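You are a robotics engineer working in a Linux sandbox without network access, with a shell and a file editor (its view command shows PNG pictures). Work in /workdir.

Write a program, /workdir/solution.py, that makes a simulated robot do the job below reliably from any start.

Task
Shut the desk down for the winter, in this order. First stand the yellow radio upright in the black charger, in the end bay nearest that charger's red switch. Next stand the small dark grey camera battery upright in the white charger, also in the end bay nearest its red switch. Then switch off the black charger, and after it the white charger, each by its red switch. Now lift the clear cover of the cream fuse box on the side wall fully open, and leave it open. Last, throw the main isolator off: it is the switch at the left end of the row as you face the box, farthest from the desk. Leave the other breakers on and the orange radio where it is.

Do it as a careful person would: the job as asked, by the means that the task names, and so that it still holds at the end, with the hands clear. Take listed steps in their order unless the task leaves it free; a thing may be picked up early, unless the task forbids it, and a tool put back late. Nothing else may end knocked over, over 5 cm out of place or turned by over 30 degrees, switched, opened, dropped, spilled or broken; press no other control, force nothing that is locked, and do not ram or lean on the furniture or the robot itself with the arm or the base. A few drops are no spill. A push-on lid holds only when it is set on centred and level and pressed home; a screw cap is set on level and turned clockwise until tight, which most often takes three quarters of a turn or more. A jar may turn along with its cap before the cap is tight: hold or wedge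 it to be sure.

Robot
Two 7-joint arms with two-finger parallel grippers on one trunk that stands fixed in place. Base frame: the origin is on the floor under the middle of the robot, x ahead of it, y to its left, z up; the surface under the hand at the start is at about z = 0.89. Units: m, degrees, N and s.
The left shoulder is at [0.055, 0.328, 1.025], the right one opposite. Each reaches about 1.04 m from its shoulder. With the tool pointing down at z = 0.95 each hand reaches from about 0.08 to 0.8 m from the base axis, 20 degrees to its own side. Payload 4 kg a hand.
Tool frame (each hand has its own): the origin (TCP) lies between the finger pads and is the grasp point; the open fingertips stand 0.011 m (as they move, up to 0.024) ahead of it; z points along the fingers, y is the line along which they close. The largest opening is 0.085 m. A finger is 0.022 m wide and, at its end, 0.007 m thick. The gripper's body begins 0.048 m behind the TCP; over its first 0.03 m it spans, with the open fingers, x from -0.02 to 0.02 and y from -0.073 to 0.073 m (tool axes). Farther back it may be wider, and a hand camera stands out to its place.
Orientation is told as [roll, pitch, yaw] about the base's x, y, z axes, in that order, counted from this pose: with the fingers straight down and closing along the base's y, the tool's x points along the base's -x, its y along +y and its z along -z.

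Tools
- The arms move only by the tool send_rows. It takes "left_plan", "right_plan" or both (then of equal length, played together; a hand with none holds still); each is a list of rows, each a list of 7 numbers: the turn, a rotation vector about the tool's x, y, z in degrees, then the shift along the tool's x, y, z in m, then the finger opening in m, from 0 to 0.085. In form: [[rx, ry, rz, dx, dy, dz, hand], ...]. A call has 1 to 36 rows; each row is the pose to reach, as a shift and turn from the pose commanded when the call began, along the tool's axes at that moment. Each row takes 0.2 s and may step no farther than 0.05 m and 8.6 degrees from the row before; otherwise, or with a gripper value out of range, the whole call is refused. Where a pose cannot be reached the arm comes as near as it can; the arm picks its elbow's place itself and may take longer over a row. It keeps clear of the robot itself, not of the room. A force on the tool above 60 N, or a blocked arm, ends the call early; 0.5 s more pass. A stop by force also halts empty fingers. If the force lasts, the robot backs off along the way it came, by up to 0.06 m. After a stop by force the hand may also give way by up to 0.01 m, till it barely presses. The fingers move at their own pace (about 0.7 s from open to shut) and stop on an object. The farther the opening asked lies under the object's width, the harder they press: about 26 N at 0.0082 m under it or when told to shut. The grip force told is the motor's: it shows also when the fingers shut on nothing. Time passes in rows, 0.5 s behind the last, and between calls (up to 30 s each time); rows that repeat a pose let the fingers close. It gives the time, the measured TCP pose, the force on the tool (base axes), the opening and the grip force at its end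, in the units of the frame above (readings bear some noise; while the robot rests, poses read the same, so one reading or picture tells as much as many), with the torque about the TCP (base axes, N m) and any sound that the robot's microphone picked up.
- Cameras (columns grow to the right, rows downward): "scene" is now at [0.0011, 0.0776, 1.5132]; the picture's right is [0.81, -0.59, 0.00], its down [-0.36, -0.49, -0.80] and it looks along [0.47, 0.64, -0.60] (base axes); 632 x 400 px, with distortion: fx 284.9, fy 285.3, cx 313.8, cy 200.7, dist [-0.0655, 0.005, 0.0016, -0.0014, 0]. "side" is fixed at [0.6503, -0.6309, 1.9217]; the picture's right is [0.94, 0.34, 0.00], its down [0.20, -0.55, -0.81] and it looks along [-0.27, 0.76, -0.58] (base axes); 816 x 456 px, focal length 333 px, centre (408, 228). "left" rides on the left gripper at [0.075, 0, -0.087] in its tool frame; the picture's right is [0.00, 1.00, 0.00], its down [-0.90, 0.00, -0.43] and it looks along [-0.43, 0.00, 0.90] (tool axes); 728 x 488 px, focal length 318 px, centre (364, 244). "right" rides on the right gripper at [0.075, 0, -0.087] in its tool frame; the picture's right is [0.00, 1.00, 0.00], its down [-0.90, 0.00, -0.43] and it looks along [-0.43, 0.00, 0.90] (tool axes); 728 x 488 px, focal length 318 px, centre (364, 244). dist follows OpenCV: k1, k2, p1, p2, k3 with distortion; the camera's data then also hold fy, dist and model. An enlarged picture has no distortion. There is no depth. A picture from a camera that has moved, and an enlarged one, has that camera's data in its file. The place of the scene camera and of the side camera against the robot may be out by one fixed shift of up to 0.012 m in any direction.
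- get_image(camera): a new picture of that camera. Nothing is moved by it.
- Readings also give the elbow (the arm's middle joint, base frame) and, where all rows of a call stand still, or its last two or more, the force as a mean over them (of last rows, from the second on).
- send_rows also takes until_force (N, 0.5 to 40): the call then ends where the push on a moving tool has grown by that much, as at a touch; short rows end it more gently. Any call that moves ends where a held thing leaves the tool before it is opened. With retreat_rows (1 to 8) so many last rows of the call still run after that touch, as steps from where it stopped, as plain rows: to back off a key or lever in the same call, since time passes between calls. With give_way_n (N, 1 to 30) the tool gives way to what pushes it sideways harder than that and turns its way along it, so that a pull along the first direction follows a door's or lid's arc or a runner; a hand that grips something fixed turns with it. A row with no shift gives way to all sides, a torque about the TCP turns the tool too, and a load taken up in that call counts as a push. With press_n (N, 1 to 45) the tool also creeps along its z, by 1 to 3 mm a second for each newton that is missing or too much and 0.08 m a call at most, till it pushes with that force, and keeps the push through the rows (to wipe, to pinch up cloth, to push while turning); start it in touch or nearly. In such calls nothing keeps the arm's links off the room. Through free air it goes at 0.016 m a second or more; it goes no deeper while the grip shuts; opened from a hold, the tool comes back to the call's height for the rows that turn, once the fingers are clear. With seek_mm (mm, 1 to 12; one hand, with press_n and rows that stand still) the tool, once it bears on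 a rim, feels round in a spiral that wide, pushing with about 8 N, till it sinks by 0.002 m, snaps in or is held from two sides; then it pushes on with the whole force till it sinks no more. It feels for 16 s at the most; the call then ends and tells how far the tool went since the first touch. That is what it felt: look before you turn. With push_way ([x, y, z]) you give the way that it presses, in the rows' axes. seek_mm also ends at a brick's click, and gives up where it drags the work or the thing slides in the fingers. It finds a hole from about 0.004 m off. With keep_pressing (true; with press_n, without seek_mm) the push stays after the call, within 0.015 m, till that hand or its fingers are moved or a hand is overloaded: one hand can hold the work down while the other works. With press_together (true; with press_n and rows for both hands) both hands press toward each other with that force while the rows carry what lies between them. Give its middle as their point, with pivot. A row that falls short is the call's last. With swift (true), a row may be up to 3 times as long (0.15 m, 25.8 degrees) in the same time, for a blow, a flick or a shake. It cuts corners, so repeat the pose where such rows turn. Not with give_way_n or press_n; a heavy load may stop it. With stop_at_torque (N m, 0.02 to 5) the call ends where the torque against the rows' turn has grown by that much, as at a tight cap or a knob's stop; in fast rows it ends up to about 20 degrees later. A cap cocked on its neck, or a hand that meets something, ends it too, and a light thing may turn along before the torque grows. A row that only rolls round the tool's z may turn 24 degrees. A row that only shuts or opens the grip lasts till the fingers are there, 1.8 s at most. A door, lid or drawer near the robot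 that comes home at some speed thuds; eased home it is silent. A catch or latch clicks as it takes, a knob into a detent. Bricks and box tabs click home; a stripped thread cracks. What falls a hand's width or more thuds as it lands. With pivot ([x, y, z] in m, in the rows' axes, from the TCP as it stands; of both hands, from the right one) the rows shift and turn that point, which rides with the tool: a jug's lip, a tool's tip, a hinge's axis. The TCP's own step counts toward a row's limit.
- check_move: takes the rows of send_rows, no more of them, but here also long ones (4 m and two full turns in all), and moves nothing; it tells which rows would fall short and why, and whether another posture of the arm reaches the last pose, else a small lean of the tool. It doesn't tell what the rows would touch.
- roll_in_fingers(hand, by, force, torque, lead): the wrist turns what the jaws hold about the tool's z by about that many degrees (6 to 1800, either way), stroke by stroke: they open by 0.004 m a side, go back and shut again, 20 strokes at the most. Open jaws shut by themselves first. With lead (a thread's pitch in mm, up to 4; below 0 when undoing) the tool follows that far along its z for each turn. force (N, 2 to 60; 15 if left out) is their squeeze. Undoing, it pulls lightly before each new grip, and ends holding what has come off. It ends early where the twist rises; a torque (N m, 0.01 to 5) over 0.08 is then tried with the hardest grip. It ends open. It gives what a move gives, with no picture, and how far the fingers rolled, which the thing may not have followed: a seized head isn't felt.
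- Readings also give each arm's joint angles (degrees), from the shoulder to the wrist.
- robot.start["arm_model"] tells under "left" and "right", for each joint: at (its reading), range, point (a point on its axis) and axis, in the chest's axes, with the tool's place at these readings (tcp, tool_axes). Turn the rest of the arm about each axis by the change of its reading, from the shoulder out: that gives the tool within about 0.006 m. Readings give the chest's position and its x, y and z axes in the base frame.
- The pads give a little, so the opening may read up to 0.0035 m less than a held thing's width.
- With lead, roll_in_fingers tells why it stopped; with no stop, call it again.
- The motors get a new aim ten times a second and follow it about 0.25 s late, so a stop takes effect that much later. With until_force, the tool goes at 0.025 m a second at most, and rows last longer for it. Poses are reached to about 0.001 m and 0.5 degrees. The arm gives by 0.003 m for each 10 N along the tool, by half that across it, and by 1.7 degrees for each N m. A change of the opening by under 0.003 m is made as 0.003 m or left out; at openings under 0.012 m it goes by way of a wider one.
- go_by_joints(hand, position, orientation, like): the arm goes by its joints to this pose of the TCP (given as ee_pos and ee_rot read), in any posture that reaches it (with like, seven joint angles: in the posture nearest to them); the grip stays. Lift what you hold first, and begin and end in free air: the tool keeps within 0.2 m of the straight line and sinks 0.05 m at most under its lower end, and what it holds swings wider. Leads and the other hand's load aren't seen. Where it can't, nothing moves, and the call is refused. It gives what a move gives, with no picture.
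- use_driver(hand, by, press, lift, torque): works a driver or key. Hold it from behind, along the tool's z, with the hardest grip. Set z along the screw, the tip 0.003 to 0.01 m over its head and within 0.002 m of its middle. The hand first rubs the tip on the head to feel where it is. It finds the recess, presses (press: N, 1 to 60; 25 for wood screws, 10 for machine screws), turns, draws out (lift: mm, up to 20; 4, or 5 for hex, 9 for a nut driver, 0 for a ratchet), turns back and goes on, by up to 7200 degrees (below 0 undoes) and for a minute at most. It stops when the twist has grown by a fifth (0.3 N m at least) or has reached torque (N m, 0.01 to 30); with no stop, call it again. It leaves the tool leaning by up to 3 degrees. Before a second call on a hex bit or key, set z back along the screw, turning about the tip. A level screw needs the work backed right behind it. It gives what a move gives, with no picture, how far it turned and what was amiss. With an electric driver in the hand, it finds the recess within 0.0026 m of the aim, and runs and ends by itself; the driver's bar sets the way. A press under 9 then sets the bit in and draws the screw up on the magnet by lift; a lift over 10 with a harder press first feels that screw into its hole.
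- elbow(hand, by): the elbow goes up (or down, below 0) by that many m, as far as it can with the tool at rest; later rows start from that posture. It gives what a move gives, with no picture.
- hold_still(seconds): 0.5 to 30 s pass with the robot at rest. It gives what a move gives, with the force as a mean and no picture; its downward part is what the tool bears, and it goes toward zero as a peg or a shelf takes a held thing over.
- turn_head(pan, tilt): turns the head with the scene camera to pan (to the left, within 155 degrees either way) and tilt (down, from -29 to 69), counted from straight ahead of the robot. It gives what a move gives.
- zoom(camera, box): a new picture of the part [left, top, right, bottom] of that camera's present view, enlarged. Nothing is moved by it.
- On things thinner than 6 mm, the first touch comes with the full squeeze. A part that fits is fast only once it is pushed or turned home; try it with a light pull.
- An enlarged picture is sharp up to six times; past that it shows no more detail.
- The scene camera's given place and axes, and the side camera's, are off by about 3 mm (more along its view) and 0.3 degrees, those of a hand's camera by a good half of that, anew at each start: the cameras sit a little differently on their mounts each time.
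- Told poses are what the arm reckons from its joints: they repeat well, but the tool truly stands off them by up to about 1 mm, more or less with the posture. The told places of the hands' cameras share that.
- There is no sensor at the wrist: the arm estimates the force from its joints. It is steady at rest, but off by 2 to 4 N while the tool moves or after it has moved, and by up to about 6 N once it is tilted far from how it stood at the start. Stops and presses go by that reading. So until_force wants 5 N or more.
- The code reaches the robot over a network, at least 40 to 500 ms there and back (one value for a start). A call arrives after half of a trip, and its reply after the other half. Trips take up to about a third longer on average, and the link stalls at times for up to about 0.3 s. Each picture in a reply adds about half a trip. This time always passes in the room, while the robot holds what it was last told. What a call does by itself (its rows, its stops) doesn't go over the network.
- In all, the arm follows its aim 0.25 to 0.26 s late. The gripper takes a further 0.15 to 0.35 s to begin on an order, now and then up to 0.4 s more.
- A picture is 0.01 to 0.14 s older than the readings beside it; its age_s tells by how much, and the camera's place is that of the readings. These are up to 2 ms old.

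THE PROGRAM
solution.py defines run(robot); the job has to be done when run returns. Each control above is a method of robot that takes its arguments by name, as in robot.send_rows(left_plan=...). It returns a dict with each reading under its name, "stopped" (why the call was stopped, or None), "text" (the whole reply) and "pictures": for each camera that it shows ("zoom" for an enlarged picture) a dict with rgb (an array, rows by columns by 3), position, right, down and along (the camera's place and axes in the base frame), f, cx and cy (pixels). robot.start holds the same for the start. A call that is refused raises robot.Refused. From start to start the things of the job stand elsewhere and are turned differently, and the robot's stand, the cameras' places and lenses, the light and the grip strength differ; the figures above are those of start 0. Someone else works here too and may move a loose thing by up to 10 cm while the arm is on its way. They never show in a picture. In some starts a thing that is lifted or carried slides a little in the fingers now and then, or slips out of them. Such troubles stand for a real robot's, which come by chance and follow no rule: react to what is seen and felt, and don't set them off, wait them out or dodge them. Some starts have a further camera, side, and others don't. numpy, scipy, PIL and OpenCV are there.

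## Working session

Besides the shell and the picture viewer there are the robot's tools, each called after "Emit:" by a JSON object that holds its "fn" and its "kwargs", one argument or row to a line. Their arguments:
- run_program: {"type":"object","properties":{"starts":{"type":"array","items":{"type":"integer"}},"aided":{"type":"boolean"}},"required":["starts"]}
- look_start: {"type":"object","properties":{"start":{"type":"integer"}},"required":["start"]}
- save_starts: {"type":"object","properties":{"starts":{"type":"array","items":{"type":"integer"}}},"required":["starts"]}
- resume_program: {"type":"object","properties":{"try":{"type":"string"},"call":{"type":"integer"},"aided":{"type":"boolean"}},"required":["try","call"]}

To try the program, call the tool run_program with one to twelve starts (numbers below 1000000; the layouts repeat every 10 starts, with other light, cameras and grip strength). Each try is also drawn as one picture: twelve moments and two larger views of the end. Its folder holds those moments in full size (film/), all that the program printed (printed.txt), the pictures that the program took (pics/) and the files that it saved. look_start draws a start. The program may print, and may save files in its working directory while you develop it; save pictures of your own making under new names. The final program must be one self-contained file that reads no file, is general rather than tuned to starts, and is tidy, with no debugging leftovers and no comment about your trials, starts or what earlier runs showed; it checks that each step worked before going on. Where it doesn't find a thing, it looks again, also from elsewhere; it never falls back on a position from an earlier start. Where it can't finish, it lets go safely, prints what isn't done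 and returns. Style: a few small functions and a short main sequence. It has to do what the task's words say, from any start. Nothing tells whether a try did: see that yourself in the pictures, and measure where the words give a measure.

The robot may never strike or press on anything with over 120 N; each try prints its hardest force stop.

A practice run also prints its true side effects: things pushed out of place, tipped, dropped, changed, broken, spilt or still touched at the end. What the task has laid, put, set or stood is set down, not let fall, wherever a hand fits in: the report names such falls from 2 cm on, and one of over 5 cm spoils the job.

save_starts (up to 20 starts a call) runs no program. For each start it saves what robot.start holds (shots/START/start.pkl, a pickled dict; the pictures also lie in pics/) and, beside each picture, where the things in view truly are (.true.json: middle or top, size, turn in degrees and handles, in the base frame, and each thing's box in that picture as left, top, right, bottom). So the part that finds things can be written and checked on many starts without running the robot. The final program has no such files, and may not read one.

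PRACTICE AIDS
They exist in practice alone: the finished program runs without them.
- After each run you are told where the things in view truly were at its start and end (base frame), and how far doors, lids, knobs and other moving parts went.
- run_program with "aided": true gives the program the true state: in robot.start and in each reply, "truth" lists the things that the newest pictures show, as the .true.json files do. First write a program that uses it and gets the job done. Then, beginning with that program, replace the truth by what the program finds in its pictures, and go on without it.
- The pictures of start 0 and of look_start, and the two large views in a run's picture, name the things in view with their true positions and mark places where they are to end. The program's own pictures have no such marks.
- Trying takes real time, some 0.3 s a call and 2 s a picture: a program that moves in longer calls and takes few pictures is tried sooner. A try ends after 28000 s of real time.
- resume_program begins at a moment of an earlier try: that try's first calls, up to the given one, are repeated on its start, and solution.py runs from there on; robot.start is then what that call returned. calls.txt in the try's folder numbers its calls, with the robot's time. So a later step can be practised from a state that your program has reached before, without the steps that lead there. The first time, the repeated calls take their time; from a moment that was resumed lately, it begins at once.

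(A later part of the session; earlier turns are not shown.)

View /workdir/v/a.png

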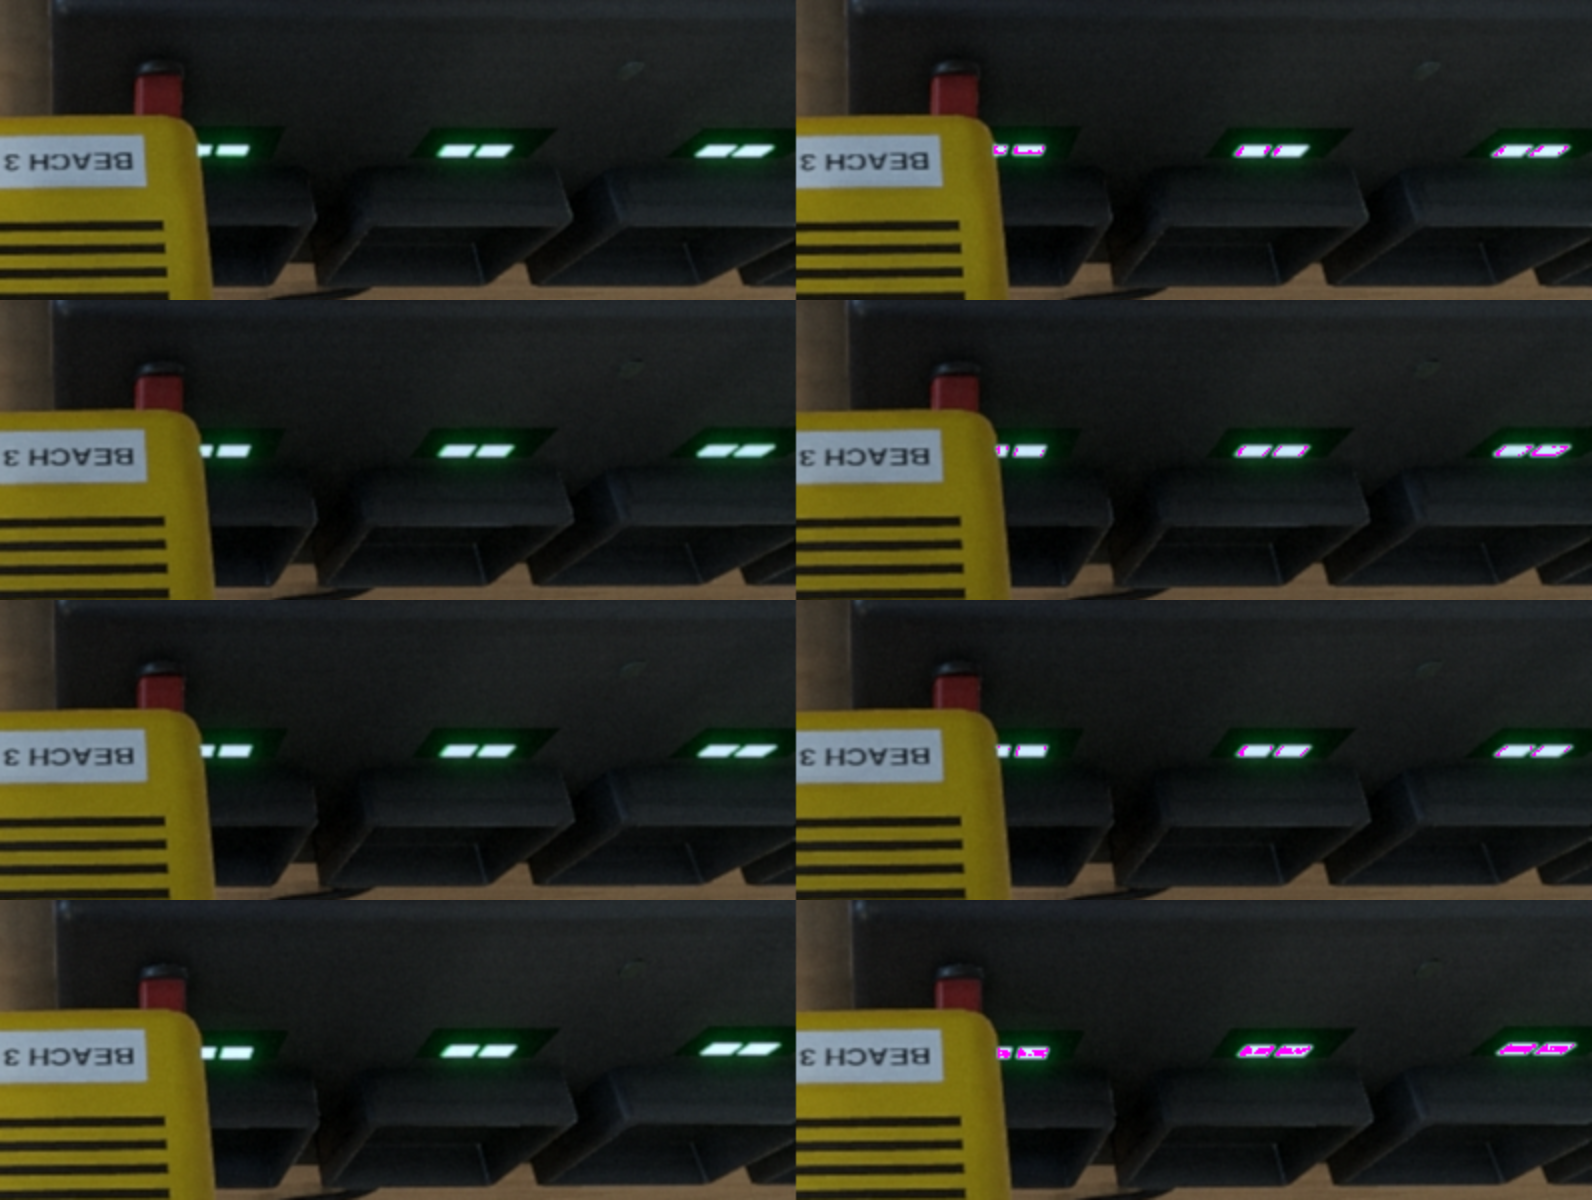

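```bash
cd /workdir && ls && wc -l src/*.py && cat src/1_geometry.py src/2_view.py
```

```text
__pycache__
brief.py
build.sh
dev
mont.py
pics
runs
shots
solution.py
src
src_old
start0
summ.py
v
  103 src/1_geometry.py
  117 src/2_view.py
  265 src/3_arm.py
  245 src/4_things.py
  378 src/5_steps.py
   50 src/debug.py
   18 src/t_gbj.py
   38 src/t_phys.py
   29 src/t_survey.py
   24 src/t_tog.py
 1267 total
"""Shut the desk down: dock the radio and the battery, switch both chargers off,
open the fuse box and throw its main isolator.

Poses are 4x4 matrices in the base frame; lengths are in m, angles in degrees (joints in rad).
"""
from collections import namedtuple
from contextlib import suppress
from dataclasses import dataclass
from itertools import product
from math import dist

import cv2
import numpy as np
from scipy.ndimage import map_coordinates
from scipy.optimize import least_squares
from scipy.spatial.transform import Rotation

DESK = 0.89
BASE = np.eye(4)
ALL = (-3, 3)


class Trouble(Exception):
    """A step did not work."""


class OutOfReach(Trouble):
    """No arm can make the move."""


# ---------------------------------------------------------------- geometry

def shift(x=0.0, y=0.0, z=0.0):
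    pose = np.eye(4)
    pose[:3, 3] = x, y, z
    return pose


def turn(axes, *angles):
    pose = np.eye(4)
    pose[:3, :3] = Rotation.from_euler(axes, [angles], degrees=True).as_matrix()[0]
    return pose


def aim(azimuth, tilt):
    """Fingers swung from straight down by tilt towards azimuth; the camera hangs below them."""
    return turn("yz", 180 - tilt, azimuth)


def bearing(way):
    return np.degrees(np.arctan2(way[1], way[0]))


def place(pose, points):
    """Points given in a pose's frame (or in each of many poses' frames), in the outer frame."""
    origin = pose[..., :3, 3] if np.ndim(points) == 1 else pose[..., None, :3, 3]
    return np.asarray(points) @ pose[..., :3, :3].swapaxes(-1, -2) + origin


def difference(a, b):
    """The turn (rotation vector) and the shift from pose a to pose b along a's axes, as a row of six."""
    step = np.linalg.inv(a) @ b
    spin = Rotation.from_matrix(step[..., :3, :3].reshape(-1, 3, 3)).as_rotvec(degrees=True)
    return np.concatenate([spin.reshape(*step.shape[:-2], 3), step[..., :3, 3]], -1)


def moved(pose, rows):
    """The pose after such a row (or after each of many)."""
    step = np.zeros((*rows.shape[:-1], 4, 4)) + np.eye(4)
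    spin = Rotation.from_rotvec(rows[..., :3].reshape(-1, 3), degrees=True)
    step[..., :3, :3], step[..., :3, 3] = spin.as_matrix().reshape(*rows.shape[:-1], 3, 3), rows[..., 3:]
    return pose @ step


def apart(a, b):
    """The angle and the distance between two poses."""
    return np.linalg.norm(difference(a, b).reshape(2, 3), axis=1)


def through(poses, steps):
    """Poses at even steps along the straight lines that join the given ones, the first left out."""
    poses = np.asarray(poses)
    starts, ends = poses[..., :-1, None, :, :], poses[..., 1:, None, :, :]
    path = moved(starts, difference(starts, ends) * np.linspace(0, 1, steps + 1)[1:, None])
    return path.reshape(*poses.shape[:-3], -1, 4, 4)


def box(pose, xs, ys, zs):
    """A box given by its spans in a pose's frame, as (middle pose, half sizes)."""
    low, high = np.transpose([xs, ys, zs])
    return pose @ shift(*(low + high) / 2), (high - low) / 2


def gap(centres, radii, boxes):
    """The least distance from each set of balls to the boxes."""
    points = centres.reshape(-1, 3).T
    least = np.ones(points.shape[1])
    for pose, half in boxes:
        out = (np.abs(pose[:3, :3].T @ (points - pose[:3, 3:])) - half[:, None]).clip(0)
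        least = np.minimum(least, np.einsum("ij,ij->j", out, out))
    return (np.sqrt(least).reshape(centres.shape[:-1]) - radii).min(-1)


# ---------------------------------------------------------------- pictures

Blob = namedtuple("Blob", "pixels middle")


class View:
    """One picture: its colours, and where its pixels look."""

    def __init__(self, picture):
        self.rgb = picture["rgb"].astype(np.float32) / 255
        self.hue, self.saturation, self.value = cv2.split(
            cv2.cvtColor(cv2.GaussianBlur(self.rgb, (0, 0), 0.7), cv2.COLOR_RGB2HSV))
        self.pose = shift(*picture["position"])
        self.pose[:3, :3] = np.transpose([picture[axis] for axis in ("right", "down", "along")])
        self.origin, self.size = self.pose[:3, 3], np.array(self.rgb.shape[1::-1])
        self.focus, self.centre = picture["f"], np.array([picture["cx"], picture["cy"]]) - 0.5

    def zoom(self, robot, camera, middle=None, share=1.0):
        """A new picture of this camera: the part around a pixel that spans a share of its view."""
        half = self.size * np.clip(share, 0.17, 1) / 2
        middle = np.clip(self.size / 2 if middle is None else middle, half, self.size - half)
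        reply = robot.zoom(camera=camera, box=np.r_[middle - half, middle + half].round().astype(int).tolist())
        noted(reply)  #D
        return View(reply["pictures"]["zoom"])

    def pixels(self, points):
        seen = place(np.linalg.inv(self.pose), points)
        return self.centre + self.focus * seen[..., :2] / np.maximum(seen[..., 2:], 1e-3)

    def rays(self, pixels):
        rays = np.insert((pixels - self.centre) / self.focus, 2, 1, axis=-1) @ self.pose[:3, :3].T
        return rays / np.linalg.norm(rays, axis=-1, keepdims=True)

    def meet(self, pixels, point, normal=(0, 0, 1)):
        """Where the pixels' rays meet the plane through a point."""
        rays = self.rays(pixels)
        return self.origin + rays * (np.dot(point - self.origin, normal) / (rays @ normal))[..., None]

    def at(self, image, points):
        """An image's values where the points show; zero outside it."""
        return map_coordinates(image.astype(np.float32), np.moveaxis(self.pixels(points), -1, 0)[::-1], order=1)

    def blobs(self, mask, least):
        """The mask's patches that show whole and have at least so many pixels, the largest first."""
        mask = cv2.morphologyEx(mask.astype(np.uint8), cv2.MORPH_CLOSE, np.ones((3, 3)))
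        _, labels, stats, middles = cv2.connectedComponentsWithStats(mask)
        found = []
        for k in 1 + np.argsort(-stats[1:, 4])[:60]:
            if stats[k, 4] >= least:
                pixels = np.argwhere(labels == k)[:, ::-1]
                if pixels.min() > 0 and (pixels < self.size - 1).all():
                    found.append(Blob(pixels, middles[k]))
        return found

    def tangents(self, blob):
        """Outward normals of planes through the camera that touch a blob all round."""
        angles = np.linspace(0, 2 * np.pi, 48, endpoint=False)
        ways = np.c_[np.cos(angles), np.sin(angles)]
        reach = ((blob.pixels - self.centre) @ ways.T).max(0) + 0.9
        normals = np.c_[ways, -reach / self.focus] @ self.pose[:3, :3].T
        return normals / np.linalg.norm(normals, axis=1, keepdims=True)

    def hued(self, low, high, saturation):
        return ((self.hue - low) % 360 < high - low) & (self.saturation > saturation) & (self.value > 0.1)

    def yellow(self):
        return self.hued(32, 65, 0.72)

    def orange(self):
        return self.hued(13, 30, 0.74)

    def wood(self):
        return self.hued(15, 38, 0.25) & (self.saturation < 0.72)

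    def dark_grey(self):
        """Darker and less coloured than the wood."""
        wood = self.wood() & (self.value > np.median(self.value) / 2)
        value, chroma = (part / (part[wood].mean() if wood.any() else 1e-3)
                         for part in (self.value + 0.01, self.value * self.saturation + 0.01))
        return (value < 0.65) & (chroma < 0.5) & (value + chroma < 1)

    def darkness(self):
        return 1 - np.log(self.value + 0.03)

    def vividness(self):
        return 1 + 1.5 * self.value * self.saturation / (self.value + 0.1)

    def reddish(self):
        """Redder than what is around it, as a red thing is even behind tinted plastic."""
        red, green, blue = cv2.split(cv2.GaussianBlur(self.rgb, (0, 0), 1) + 0.02)
        redness = (128 + 120 * (red - green) / (red + green)).astype(np.uint8)
        return (redness > cv2.medianBlur(redness, 101) + 9.0) & (red - green > 1.5 * (green - blue))

    def lamps(self):
        """The bright cores within a green glow."""
        red, green, blue = cv2.split(self.rgb)
        excess = green - np.maximum(red, blue)
        glow = cv2.dilate(cv2.GaussianBlur(excess.clip(0), (0, 0), 2), np.ones((5, 5))) > 0.01
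        return glow & (excess > -0.015) & (green > np.maximum(0.55, 0.83 * cv2.dilate(green, np.ones((41, 41)))))


def settle(pose, frame, spreads, errors):
    """The pose moved, within about the spreads along a frame's axes, to where its errors are least."""
    rest = np.linalg.inv(frame) @ pose
    free = np.diag(spreads)[np.nonzero(spreads)]
    fit = least_squares(lambda x: np.r_[errors(moved(frame, x @ free) @ rest), x], np.zeros(len(free)),
                        loss="soft_l1", max_nfev=25)
    return moved(frame, fit.x @ free) @ rest


def crossing(origins, rays):
    """The point nearest to the rays, and by how much the worst one misses it."""
    across = np.eye(3) - np.einsum("ni,nj->nij", rays, rays)
    point = np.linalg.solve(across.sum(0), np.einsum("nij,nj->i", across, origins))
    return point, np.linalg.norm(np.cross(point - origins, rays), axis=1).max()
```

```bash
cd /workdir && cat src/3_arm.py
```

```text
# ---------------------------------------------------------------- the arms

RANDOM = np.random.default_rng(0)
LINK_RADII = np.array([0.055, 0.055, 0.055, 0.078, 0.055, 0.055, 0.055, 0.068])
Option = namedtuple("Option", "cost poses note")


def tip(opening):
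    """How far the fingertips stand ahead of the TCP."""
    return np.sqrt(0.057 ** 2 - (opening / 2 - 0.005) ** 2) - 0.033


def hand_balls(opening):
    """Rows of x, y, z and radius that wrap the gripper, its camera and the wrist."""
    y, z = opening / 2, tip(opening)
    half = [(x, y + 0.004, z - back, 0.005) for x in (-0.0075, 0.0075) for back in (0.0035, 0.016, 0.03)]
    half += [(x, y + 0.014, z - 0.046, 0.014) for x in (-0.008, 0.008)]
    half += [(0, 0.03 + y * 0.6, -0.04, 0.022), (0, 0.046 + y * 0.25, -0.062, 0.024),
             (0, 0.02, -0.075, 0.028), (0.057, 0.03, -0.152, 0.026)]
    middle = [(0, 0, -back, 0.044) for back in (0.105, 0.14, 0.18, 0.22)]
    middle += [(0, 0, -0.265, 0.052), (0.085, 0, -0.097, 0.025), (0.055, 0, -0.105, 0.018)]
    return np.array(half + [(x, -y, z, r) for x, y, z, r in half] + middle)


def detours(start, goals, spread):
    """For each goal, a way to it by two random poses; some ways turn the long way round."""
    ways = through(np.stack([np.broadcast_to(start, goals.shape), goals], 1), 3)
    vias = (len(goals), 2)
    scatter = RANDOM.normal(size=(len(goals), 1, 6)) + 0.5 * RANDOM.normal(size=(*vias, 6))
    scatter *= spread * RANDOM.random((len(goals), 1, 1)) * [30, 30, 50, 0.12, 0.12, 0.12]
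    scatter[..., 2] += np.outer(RANDOM.choice([0, 0, 0, 0, -1, 1], len(goals)), [120, 240])
    ways[:, :2, :3, :3] = (moved(np.eye(4), scatter) @ ways[:, :2])[..., :3, :3]
    ways[:, :2, :3, 3] += scatter[..., 3:]
    return ways


class Arm:
    """One arm's kinematics (for many postures at once) and its moves."""

    def __init__(self, robot, readings, hand):
        self.robot, self.readings, self.hand, self.opening = robot, readings, hand, 0.085
        model = readings["arm_model"][hand]
        chest = shift(*readings["chest position"])
        chest[:3, :3] = np.transpose(readings["chest axes"])
        self.zero = np.radians(model["at"])
        self.low, self.high = np.radians(model["range"]).T
        self.points = place(chest, model["point"])
        self.axes = np.array([chest[:3, :3] @ axis / np.linalg.norm(axis) for axis in model["axis"]])
        self.tool = chest @ shift(*model["tcp"])
        self.tool[:3, :3] = chest[:3, :3] @ np.transpose(model["tool_axes"])
        self.aside = shift(0.12, 0.6 if hand == "left" else -0.6, 1.2)
        self.lens = View(readings["pictures"][hand])
        self.eye = np.linalg.inv(self.pose) @ self.lens.pose

    def read(self, name):
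        return self.readings[f"{self.hand}_{name}"]

    @property
    def posture(self):
        return np.radians(self.read("joint angles"))

    @property
    def pose(self):
        return shift(*self.read("ee_pos")) @ turn("xyz", *self.read("ee_rot")) @ aim(0, 0)

    def forward(self, q):
        """Tool poses, joint points and joint axes."""
        chain, points, axes = np.tile(np.eye(4), (len(q), 1, 1)), [], []
        for point, axis, angle in zip(self.points, self.axes, (q - self.zero).T):
            points.append(place(chain, point))
            axes.append(chain[:, :3, :3] @ axis)
            chain[:, :3, :3] = chain[:, :3, :3] @ Rotation.from_rotvec(np.outer(angle, axis)).as_matrix()
            chain[:, :3, 3] = points[-1] - chain[:, :3, :3] @ point
        return chain @ self.tool, np.stack(points, 1), np.stack(axes, 1)

    def track(self, q, goals):
        """The least joint moves from q to near goals, as the arm makes them, and by how much they miss."""
        for _ in range(3):
            tools, points, axes = self.forward(q)
            spin = Rotation.from_matrix(goals[:, :3, :3] @ tools[:, :3, :3].swapaxes(1, 2)).as_rotvec()
            miss = np.c_[goals[:, :3, 3] - tools[:, :3, 3], 0.3 * spin]
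            rates = np.concatenate([np.cross(axes, tools[:, None, :3, 3] - points), 0.3 * axes], 2)
            step = rates @ np.linalg.solve(rates.swapaxes(1, 2) @ rates + 1e-4 * np.eye(6), miss[..., None])
            q = q + step[..., 0]
        return q, np.linalg.norm(miss, axis=1)

    def spans(self, poses):
        """Whether the arm is long enough for all these tool poses."""
        return np.linalg.norm(place(np.array(poses), [0, 0, -0.3095]) - self.points[1], axis=1).max() < 0.73

    def balls(self, q):
        """Centres of the balls that wrap the links, and of those that wrap the hand."""
        tools, points, _ = self.forward(q)
        shoulder, elbow, wrist = points[:, 1], points[:, 3], points[:, 5]
        links = [shoulder + (elbow - shoulder) * k for k in (0.4, 0.6, 0.8, 1)]
        links += [elbow + (wrist - elbow) * k for k in (0.25, 0.5, 0.75, 1)]
        return np.stack(links, 1), place(tools, hand_balls(self.opening)[:, :3])

    def margins(self, q, boxes, hand_boxes):
        """How far the joints are from their stops, and the arm from the boxes and from itself."""
        links, hand = self.balls(q)
        radii = hand_balls(self.opening)[:, 3]
        own = (np.linalg.norm(hand[:, :, None] - links[:, None, :3], axis=-1) - radii[:, None] - 0.06).min((1, 2))
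        room = np.min([own, gap(links, LINK_RADII, boxes), gap(hand, radii, hand_boxes)], 0)
        return np.minimum(q - self.low, self.high - q).min(1), room

    def follow(self, q, cost, paths, boxes, hand_boxes):
        """The postures at the paths' ends, and the cost of getting there: infinite where it cannot be done."""
        q, cost, worst = q.copy(), cost.copy(), np.zeros(len(q))
        alive = np.flatnonzero(cost < np.inf)
        slack_now, room_now = self.margins(self.posture[None], boxes, hand_boxes)
        for count, goals in enumerate(paths.swapaxes(0, 1)):
            if not len(alive):
                break
            after, miss = self.track(q[alive], goals[alive])
            slack, room = self.margins(after, boxes, hand_boxes)
            swing = np.abs(after - q[alive])
            good = (miss < 0.002) & (swing.max(1) < 0.5) & (slack > min(0.09, slack_now[0] + 0.01 * (count - 1)))
            good &= room > min(0.012, room_now[0] + 0.002 * (count - 1))
            strain = 2 * np.exp(-slack.clip(0) / 0.12) + 2 * np.exp(-room.clip(0) / 0.02) + swing.max(1)
            worst[alive] = np.maximum(worst[alive], strain)
            cost[alive] += np.where(good, 0.06 * swing.sum(1) + 0.02 * strain, np.inf)
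            q[alive] = after
            alive = alive[good]
        return q, cost + worst

    def send(self, poses, pace=0.035, **limits):
        """Move through the poses along straight lines; tells why it stopped early, if it did."""
        path = [self.pose]
        for pose in poses:
            angle, distance = apart(path[-1], pose)
            path += list(through([path[-1], pose], 1 + int(max(distance / pace, angle / 7))))
        for first in range(0, len(path) - 1, 36):
            rows = difference(path[first], np.array(path[first + 1:first + 37])).tolist()
            plan = {f"{self.hand}_plan": [row + [self.opening] for row in rows]}
            self.readings.update(self.robot.send_rows(**plan, **limits))
            if self.readings["stopped"]:
                break
        return self.readings["stopped"]

    def move(self, *poses, **limits):
        """Move through the poses and make sure of having arrived."""
        stopped = self.send(poses, **limits)
        angle, distance = apart(self.pose, poses[-1])
        if stopped or distance > 0.008 or angle > 3:
            raise Trouble(stopped or f"the {self.hand} hand fell {distance:.3f} m short")

    def grip(self, opening):
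        if abs(opening - self.opening) > 0.001:
            self.opening = float(opening)
            self.readings.update(self.robot.send_rows(**{f"{self.hand}_plan": [[0] * 6 + [self.opening]] * 6}))

    def holds(self, width):
        return abs(self.read("gripper_width") - width) < 0.005

    def view(self, point=None, size=None):
        """The hand camera's picture: all of it, or a part of about that size around a point."""
        if point is None:
            return self.lens.zoom(self.robot, self.hand)
        seen = place(np.linalg.inv(self.pose @ self.eye), point)
        middle = self.lens.pixels(place(self.lens.pose, seen))
        return self.lens.zoom(self.robot, self.hand, middle, size * self.lens.focus / seen[2] / self.lens.size[1])

    def gaze(self, point, distance, attitude):
        """The tool pose with that attitude from which the camera has the point in sight, clear of the fingers."""
        return shift(*point) @ attitude @ shift(0.3 * distance, 0, -0.95 * distance) @ shift(*-self.eye[:3, 3])


class Cell:
    """The robot with both its arms, and what they must not touch."""

    def __init__(self, robot, things):
        self.robot, self.readings, self.things = robot, dict(robot.start), list(things)
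        self.arms = [Arm(robot, self.readings, hand) for hand in ("left", "right")]
        self.lens = View(self.readings["pictures"]["scene"])
        self.body = [box(BASE, (-0.1, -0.01), (-0.045, 0.045), (0, 1.5)),
                     box(BASE, (-0.17, 0.06), (-0.115, 0.115), (1.44, 1.7))]
        self.body += [box(shift(*arm.points[0]), (-0.05, 0.05), (-0.05, 0.05), (-0.5, 0.18)) for arm in self.arms]
        self.side_wall = None
        self.desk = [box(BASE, ALL, ALL, (0, DESK))]
        self.room = [box(BASE, (0.15, 2), ALL, (0, DESK + 0.2)), box(BASE, (0.62, 2), ALL, ALL),
                     box(BASE, ALL, (0.8, 2), ALL), box(BASE, ALL, (-2, -0.8), ALL)]

    def view(self, pan, tilt):
        """The enlarged middle of what the head sees in that direction."""
        self.readings.update(self.robot.turn_head(pan=float(pan), tilt=float(tilt)))
        return self.lens.zoom(self.robot, "scene", share=0.5)

    def loose(self, *left_out):
        return [thing for thing in self.things if isinstance(thing, Thing) and thing not in left_out]

    def boxes(self, *left_out):
        known = [thing for thing in self.things if thing.pose is not None and thing not in left_out]
        return self.room + [solid for thing in known for solid in thing.solids()]

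    def risk(self, poses, balls, *left_out):
        """A cost for how near balls that ride on the tool come to anything; infinite if they touch it."""
        centres = place(through(poses, 12), balls[:, :3])
        desk, room = (gap(centres, balls[:, 3], boxes).min() for boxes in (self.desk, self.boxes(*left_out)))
        return 4 * np.exp(-room / 0.012) if min(desk, room) > 0 else np.inf

    def rest_of_robot(self, arm):
        other = self.arms[arm is self.arms[0]]
        links, hand = other.balls(other.posture[None])
        return self.body + [(shift(*centre), np.full(3, 0.07)) for centre in (*links[0], *hand[0, [0, 12, -3, -5, -7]])]

    def choose(self, options, arms, avoid):
        """The best option that an arm can get to and go through: (arm, way there, posture there, option)."""
        options, best = sorted(options, key=lambda option: option.cost), (np.inf,)
        for effort, spread in enumerate((0.5, 1, 1.5, 2, 2, 2.5, 2, 2.5)):
            for arm in arms:
                near = [option for option in options if arm.spans(option.poses)][:12 + 6 * effort]
                if not near:
                    continue
                which = np.arange(600) % len(near)
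                poses = np.array([option.poses for option in near])
                ways = detours(arm.pose, poses[which, 0], spread)
                robot = self.rest_of_robot(arm)
                boxes = robot + self.desk + self.boxes()
                q, cost = np.tile(arm.posture, (600, 1)), np.array([option.cost for option in near], float)[which]
                q, cost = arm.follow(q, cost, through(np.insert(ways, 0, arm.pose, 1), 10), boxes, boxes)
                paths = through(np.insert(poses, 0, poses[:, 0], 1), 9)[which, 8:]
                cost = arm.follow(q, cost, paths, boxes + list(avoid), robot)[1]
                k = cost.argmin()
                if cost[k] < best[0]:
                    best = (cost[k], arm, ways[k], q[k], near[which[k]])
            if options and best[0] - options[0].cost < 3 + 1.5 * effort:
                break
        if len(best) == 1:
            raise OutOfReach("it is out of reach")
        print(f"   plan {best[1].hand} e{effort} cost {best[0]:.1f} own {best[4].cost:.1f}/{options[0].cost:.1f} of {len(options)}")  #D
        return best[1:]

    def reach(self, options, opening, arms, avoid=()):
        """Choose among the options and take one of these arms to the first pose: (arm, the option's note)."""
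        for _ in range(3):
            arm, way, posture, option = self.choose(options, arms, avoid)
            arm.grip(opening)
            arm.move(*way)
            if np.abs(arm.posture - posture).max() > 0.1: print("   off by", np.degrees(arm.posture - posture).round())  #D
            if np.abs(arm.posture - posture).max() < 0.25:
                break
            arms = [arm]
        return arm, option.note

    def busy(self):
        return [arm for arm in self.arms if apart(arm.pose, arm.aside)[1] > 0.05]

    def rest(self):
        """Take the arms aside, out of the head's sight of the desk."""
        for arm in self.busy():
            options = [Option(0, [arm.aside @ aim(azimuth, 0)], None) for azimuth in range(0, 360, 45)]
            with suppress(OutOfReach):
                self.reach(options, arm.opening, [arm], [box(BASE, (0.27, 1), (-0.45, 0.45), (1, 2))])

    def begin(self, options, opening):
        """Begin one of the options: with the arm that is at work if it can, or else afresh with either."""
        options = [option for option in options if option.cost < np.inf]
        if self.busy() and any(arm.spans(option.poses) for arm in self.arms for option in options):
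            with suppress(OutOfReach):
                return self.reach(options, opening, self.busy())
            self.rest()
        return self.reach(options, opening, self.arms)
```

```bash
cd /workdir && cat src/4_things.py
```

```text
# ---------------------------------------------------------------- the things

@dataclass(eq=False)
class Thing:
    """A loose box with rounded edges. Its frame is at the middle of its foot: x across its thickness, z up."""
    name: str
    colour: callable    # of a view: its mask
    tone: callable      # of a view: an image that falls off at its edges
    size: tuple         # thickness, width and height of the body
    rounding: float
    cap: tuple          # the same for what stands on top of it: the aerial, or the tab
    cap_colour: callable
    least_score: float
    holds: tuple = ()   # tilts of the fingers, how far their tips go past its axis, and how far below its top
    pose: np.ndarray = None

    def corners(self, inset=0.0):
        x, y, z = self.size
        return np.array(list(product((inset - x / 2, x / 2 - inset), (inset - y / 2, y / 2 - inset), (inset, z - inset))))

    def points(self):
        x, y, z = self.size
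        return np.array(list(product((-x / 2, x / 2), np.linspace(-y / 2, y / 2, 4), np.linspace(0, z, 4))))

    def middle(self, pose=None):
        return place(self.pose if pose is None else pose, [0, 0, self.size[2] / 2])

    def solids(self, pose=None, spare=0.004):
        (x, y, z), (cap_x, cap_y, cap_z) = self.size, self.cap
        return [box(self.pose if pose is None else pose, (-a / 2 - spare, a / 2 + spare), (-b / 2 - spare, b / 2 + spare), (0, c + spare))
                for a, b, c in ((x, y, z), (cap_x, cap_y, z + cap_z))]

    def outline(self, view, pose):
        """Points on the body's outline as the camera sees it, and the outward normals there."""
        corners, points, normals = place(pose, self.corners(self.rounding)), [], []
        for a, b in ((a, a + bit) for a in range(8) for bit in (1, 2, 4) if not a & bit):
            normal = np.cross(corners[a] - view.origin, corners[b] - view.origin)
            normal *= np.sign(normal @ (view.origin - self.middle(pose))) / np.linalg.norm(normal)
            if ((corners - view.origin) @ normal).max() < 1e-9:
                count = int(40 * dist(corners[a], corners[b]) / sum(self.size)) + 2
                points += list(np.linspace(corners[a], corners[b], count) + self.rounding * normal)
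                normals += [normal] * count
        return np.array(points), np.array(normals)

    def trace(self, view, pose, frame, spreads, reach):
        """The pose near the given one that fits the edges in the picture, and the share of the outline that they bear out."""
        tone, pixel = self.tone(view), dist(view.origin, self.middle(pose)) / view.focus
        for span in (max(reach, 3 * pixel), max(reach / 2, 3 * pixel), 3 * pixel):
            points, normals = self.outline(view, pose)
            offsets = np.arange(-span, span, pixel / 3)
            inner, outer = (view.at(tone, points[:, None] + (offsets + side)[:, None] * normals[:, None])
                            for side in (-1.5 * pixel, 1.5 * pixel))
            falls = (inner - outer) * (outer > 0)
            sharp = falls.max(1) > 0.12
            edges, own = points + normals * offsets[falls.argmax(1), None], place(np.linalg.inv(pose), points)

            def misses(trial):
                return ((place(trial, own) - edges) * normals).sum(1)

            pose = settle(pose, frame, spreads, lambda trial: sharp * misses(trial) / (span / 4))
        return pose, np.mean(sharp & (np.abs(misses(pose)) < 0.8 * pixel + 0.016 * self.size[2]))

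    def capped(self, view, pose):
        """How much of the cap's colour shows where the cap is in that pose."""
        spots = [[(0, y, self.size[2] + z) for z in self.cap[2] * np.linspace(0.3, 0.8, 6)]
                 for y in self.cap[1] * np.linspace(-0.4, 0.4, 5)]
        return view.at(self.cap_colour(view), place(pose, spots)).mean(1).max()

    def resting(self, view, blob):
        """For each way of resting on the desk, the pose that fits a blob best, if any does."""
        (x, y, z), normals, corners = self.size, view.tangents(blob), self.corners(self.rounding)

        def misses(trial):
            return (((place(trial, corners) - view.origin) @ normals.T).max(0) + self.rounding) / 0.001

        for attitude, level in ((BASE, z / 2), (turn("y", 90), x / 2), (turn("x", 90), y / 2)):
            frame = shift(*view.meet(blob.middle, [0, 0, DESK + level]))
            guesses = [frame @ turn("z", azimuth) @ attitude @ shift(z=-z / 2) for azimuth in (0, 60, 120)]
            if min(np.abs(misses(guess)).mean() for guess in guesses) < 250 * y:
                fits = [settle(guess, frame, [0, 0, 60, 0.05, 0.05, 0], misses) for guess in guesses]
                pose = min(fits, key=lambda trial: np.abs(misses(trial)).sum())
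                flipped = pose @ shift(z=z) @ np.linalg.inv(attitude) @ turn("z", 180) @ attitude
                if np.abs(misses(pose)).mean() < 100 * y:
                    yield pose if attitude is BASE else max(pose, flipped, key=lambda trial: self.capped(view, trial))

    def find(self, view):
        """Look for it on the desk; in doubt, it stands upright."""
        record("find", self.name, self.pose)  #D
        wood, orange, fits = view.wood(), view.orange(), []
        for pose in (pose for blob in view.blobs(self.colour(view), 60) for pose in self.resting(view, blob)):
            ring = [(*self.middle(pose)[:2] + 0.07 * np.array([np.cos(a), np.sin(a)]), DESK) for a in range(19)]
            if view.at(wood, np.array(ring)).mean() > 0.25:
                pose, share = self.trace(view, pose, shift(*self.middle(pose)), [0, 0, 10, 0.005, 0.005, 0], 0.004)
                points, normals = self.outline(view, pose)
                if view.at(orange, points + 0.006 * normals).mean() < 0.3:      # or it is the other radio's aerial
                    fits.append((share * (0.6 + 0.4 * self.capped(view, pose)), pose))
        score, pose = max(fits, key=lambda fit: fit[0] * (1.5 + fit[1][2, 2]), default=(0, None))
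        if fits: print(f"   {self.name}: score {score:.2f}", tell(pose), sorted(round(float(m), 2) for m, _ in fits)[::-1][:4])  #D
        if score > self.least_score:
            self.pose = pose
        return score > self.least_score


@dataclass(eq=False)
class Charger:
    """Its frame is on the floor of the end bay by the switch: x to the back, y along the row of bays."""
    name: str
    pitch: float
    rim: float          # the height of the bays' collars
    depth: float        # their outer size from front to back
    pivot: tuple        # of the switch
    pose: np.ndarray = None
    load: Thing = None
    FLOOR = DESK + 0.025

    def lamps(self):
        return np.array([(-0.0315, k * self.pitch, -0.0025) for k in range(4)])

    def solids(self):
        """The body, the collars, the switch and what stands in the bay."""
        x, y, _ = self.pivot
        return [box(self.pose, (-0.086, 0.046), (y - 0.032, 3 * self.pitch - y + 0.032), (-0.025, -0.003)),
                box(self.pose, (-self.depth / 2, self.depth / 2), (-0.42 * self.pitch, 3.42 * self.pitch), (0, self.rim)),
                box(self.pose, (x - 0.016, x + 0.016), (y - 0.008, y + 0.008), (0, 0.021)),
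                *(self.load.solids(self.pose) if self.load else ())]

    def lean(self, view, pose):
        """How far behind its pivot the middle of the red switch stands; None if it is not in sight."""
        middle = place(pose, self.pivot) + [0, 0, 0.013]
        for blob in view.blobs(view.hued(-15, 11, 0.55), 12):
            offset = (view.meet(blob.middle, middle) - middle) @ pose[:3, :3]
            if np.linalg.norm(offset) < 0.015:
                return offset[0]

    def find(self, view):
        """Look for a row of lamps at this charger's pitch with the red switch by its first."""
        level = [0, 0, self.FLOOR + self.lamps()[0, 2]]
        mask = cv2.dilate(view.lamps().astype(np.uint8), np.ones((5, 5)))
        spots = np.array([view.meet(blob.middle, level) for blob in view.blobs(mask, 1)])
        for a, b, k in product(spots, spots, range(3)):
            if abs(np.linalg.norm(b - a) / self.pitch - 1) < 0.13:
                pose = shift(*a) @ turn("z", bearing(b - a) - 90) @ shift(*-self.lamps()[k])
                pose = self.measure(view, pose, 3)
                if pose is not None and self.lean(view, pose) is not None:
                    self.pose = pose
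                    return True
        return False

    def refit(self, view):
        """Measure it afresh from close by."""
        record("refit", self.name, self.pose)  #D
        pose = self.measure(view, self.pose, 2)
        if pose is not None:
            self.pose = pose
        elif not self.find(view):
            raise Trouble(f"the {self.name} is not where it was")

    def displays(self, view, pose):
        """For each bay, the lit spots of its display, in the charger's frame."""
        spots = view.meet(np.argwhere(view.lamps())[:, ::-1], place(pose, self.lamps()[0]))
        spots = place(np.linalg.inv(pose), spots)
        return [spots[np.linalg.norm(spots - lamp, axis=1) < 0.03] for lamp in self.lamps()]

    def charges(self, view):
        """Whether the end bay's display shows tall figures in place of its dashes."""
        self.refit(view)
        lit = self.displays(view, self.pose)[0]
        print("   display", len(lit), lit.std(0).round(4) if len(lit) else "")  #D
        return len(lit) > 3 and lit[:, 0].std() > 0.0022

    def measure(self, view, pose, least):
        """Its pose, measured near the given one by the dashes that show whole; None if too few do."""
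        lamps, pixels, pixel = [], [], dist(view.origin, pose[:3, 3]) / view.focus
        for lamp, lit in zip(self.lamps(), self.displays(view, pose)):
            if len(lit) > 3 and -0.7 * pixel < lit[:, 1].std() - 0.0065 < 0.002 and lit[:, 0].std() < 0.0025:
                lamps.append(lamp)
                pixels.append(view.pixels(place(pose, lit.mean(0))))
                STATE.setdefault("stds", []).append((lit[:, 1].std(), lit[:, 0].std(), dist(view.origin, pose[:3, 3])))  #D
        if len(lamps) >= least:
            def errors(trial):
                return (view.pixels(place(trial, lamps)) - pixels).ravel() / 0.4

            pose = settle(pose, pose, [0, 0, 10, 0.05, 0.05, 0.002], errors)
            print(f"   {self.name}: {len(lamps)} lamps, err {np.abs(errors(pose)).max():.1f}", tell(pose))  #D
            return pose if np.abs(errors(pose)).max() < 6 else None


@dataclass(eq=False)
class FuseBox:
    """Its frame is at the middle of the cover's hinge: x into the wall, y to the left, z up."""
    name: str = "fuse box"
    pose: np.ndarray = None
    is_open: bool = False
    LEVER = np.array([-0.024, 0.116, -0.041])

    def solids(self):
        """The room that the cover may take."""
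        return [box(self.pose, (-0.15, 0), (-0.15, 0.15), (-0.015 if self.is_open else -0.145, 0.08))]

    def lever(self, view, pose):
        """Where the red lever shows, from its place when on; None if it is not in sight."""
        middle = place(pose, self.LEVER)
        for blob in view.blobs(view.reddish(), 25):
            spots = (view.meet(blob.pixels, middle, pose[:3, 0]) - middle) @ pose[:3, :3]
            if np.linalg.norm(spots.mean(0)) < 0.03 and 0.018 < np.ptp(spots[:, 1]) < 0.045 and np.ptp(spots[:, 2]) < 0.04:
                return spots.mean(0)

    def shows(self, view, pose):
        """Whether the lever is there, with the even, pale strip of the case above the darker cover."""
        strip, panel = (view.at(view.value, place(pose, [(0, y, z) for y in np.linspace(0.05, 0.12, 8) for z in zs]))
                        for zs in ((0.015, 0.03), (-0.07, -0.08)))
        low, middle, high = np.percentile(strip, (25, 50, 75))
        cased = self.is_open or (low > 0.7 * high and middle > 1.1 * np.median(panel) > 0)
        return cased and self.lever(view, pose) is not None

    def find(self, views, wall):
        """Look for a red patch that two pictures agree on; the wall's frame tells how the box is turned."""
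        earlier = []
        for view in views:
            rays = [view.rays(blob.middle) for blob in view.blobs(view.reddish(), 25)[:25]]
            for (other, other_ray), ray in product(earlier, rays):
                if ray @ other_ray < np.cos(np.radians(17)):
                    point, miss = crossing(np.array([view.origin, other.origin]), np.array([ray, other_ray]))
                    pose = shift(*point - wall[:3, 3]) @ wall @ shift(*-self.LEVER)
                    if miss < 0.004 and self.shows(view, pose) and self.shows(other, pose):
                        self.pose = pose
                        return True
            earlier += [(view, ray) for ray in rays]
        return False


def loose_things():
    radio = dict(size=(0.034, 0.056, 0.115), rounding=0.008, cap=(0.012, 0.042, 0.069), cap_colour=View.dark_grey,
                 least_score=0.35)
    return (Thing("yellow radio", View.yellow, View.vividness, holds=((45, 52, 60, 70), (0.006,), 0.036), **radio),
            Thing("orange radio", View.orange, View.vividness, **radio),
            Thing("battery", View.dark_grey, View.darkness, (0.013, 0.034, 0.042), 0.002, (0.002, 0.013, 0.006),
                  lambda view: view.hued(5, 28, 0.6), 0.65, holds=((25, 35, 45, 58), (0.004, -0.001), 0.014)))


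def chargers():
    return (Charger("black charger", 0.085, 0.020, 0.049, (-0.064, -0.023, -0.003)),
            Charger("white charger", 0.062, 0.017, 0.028, (-0.064, -0.011, -0.003)))
```

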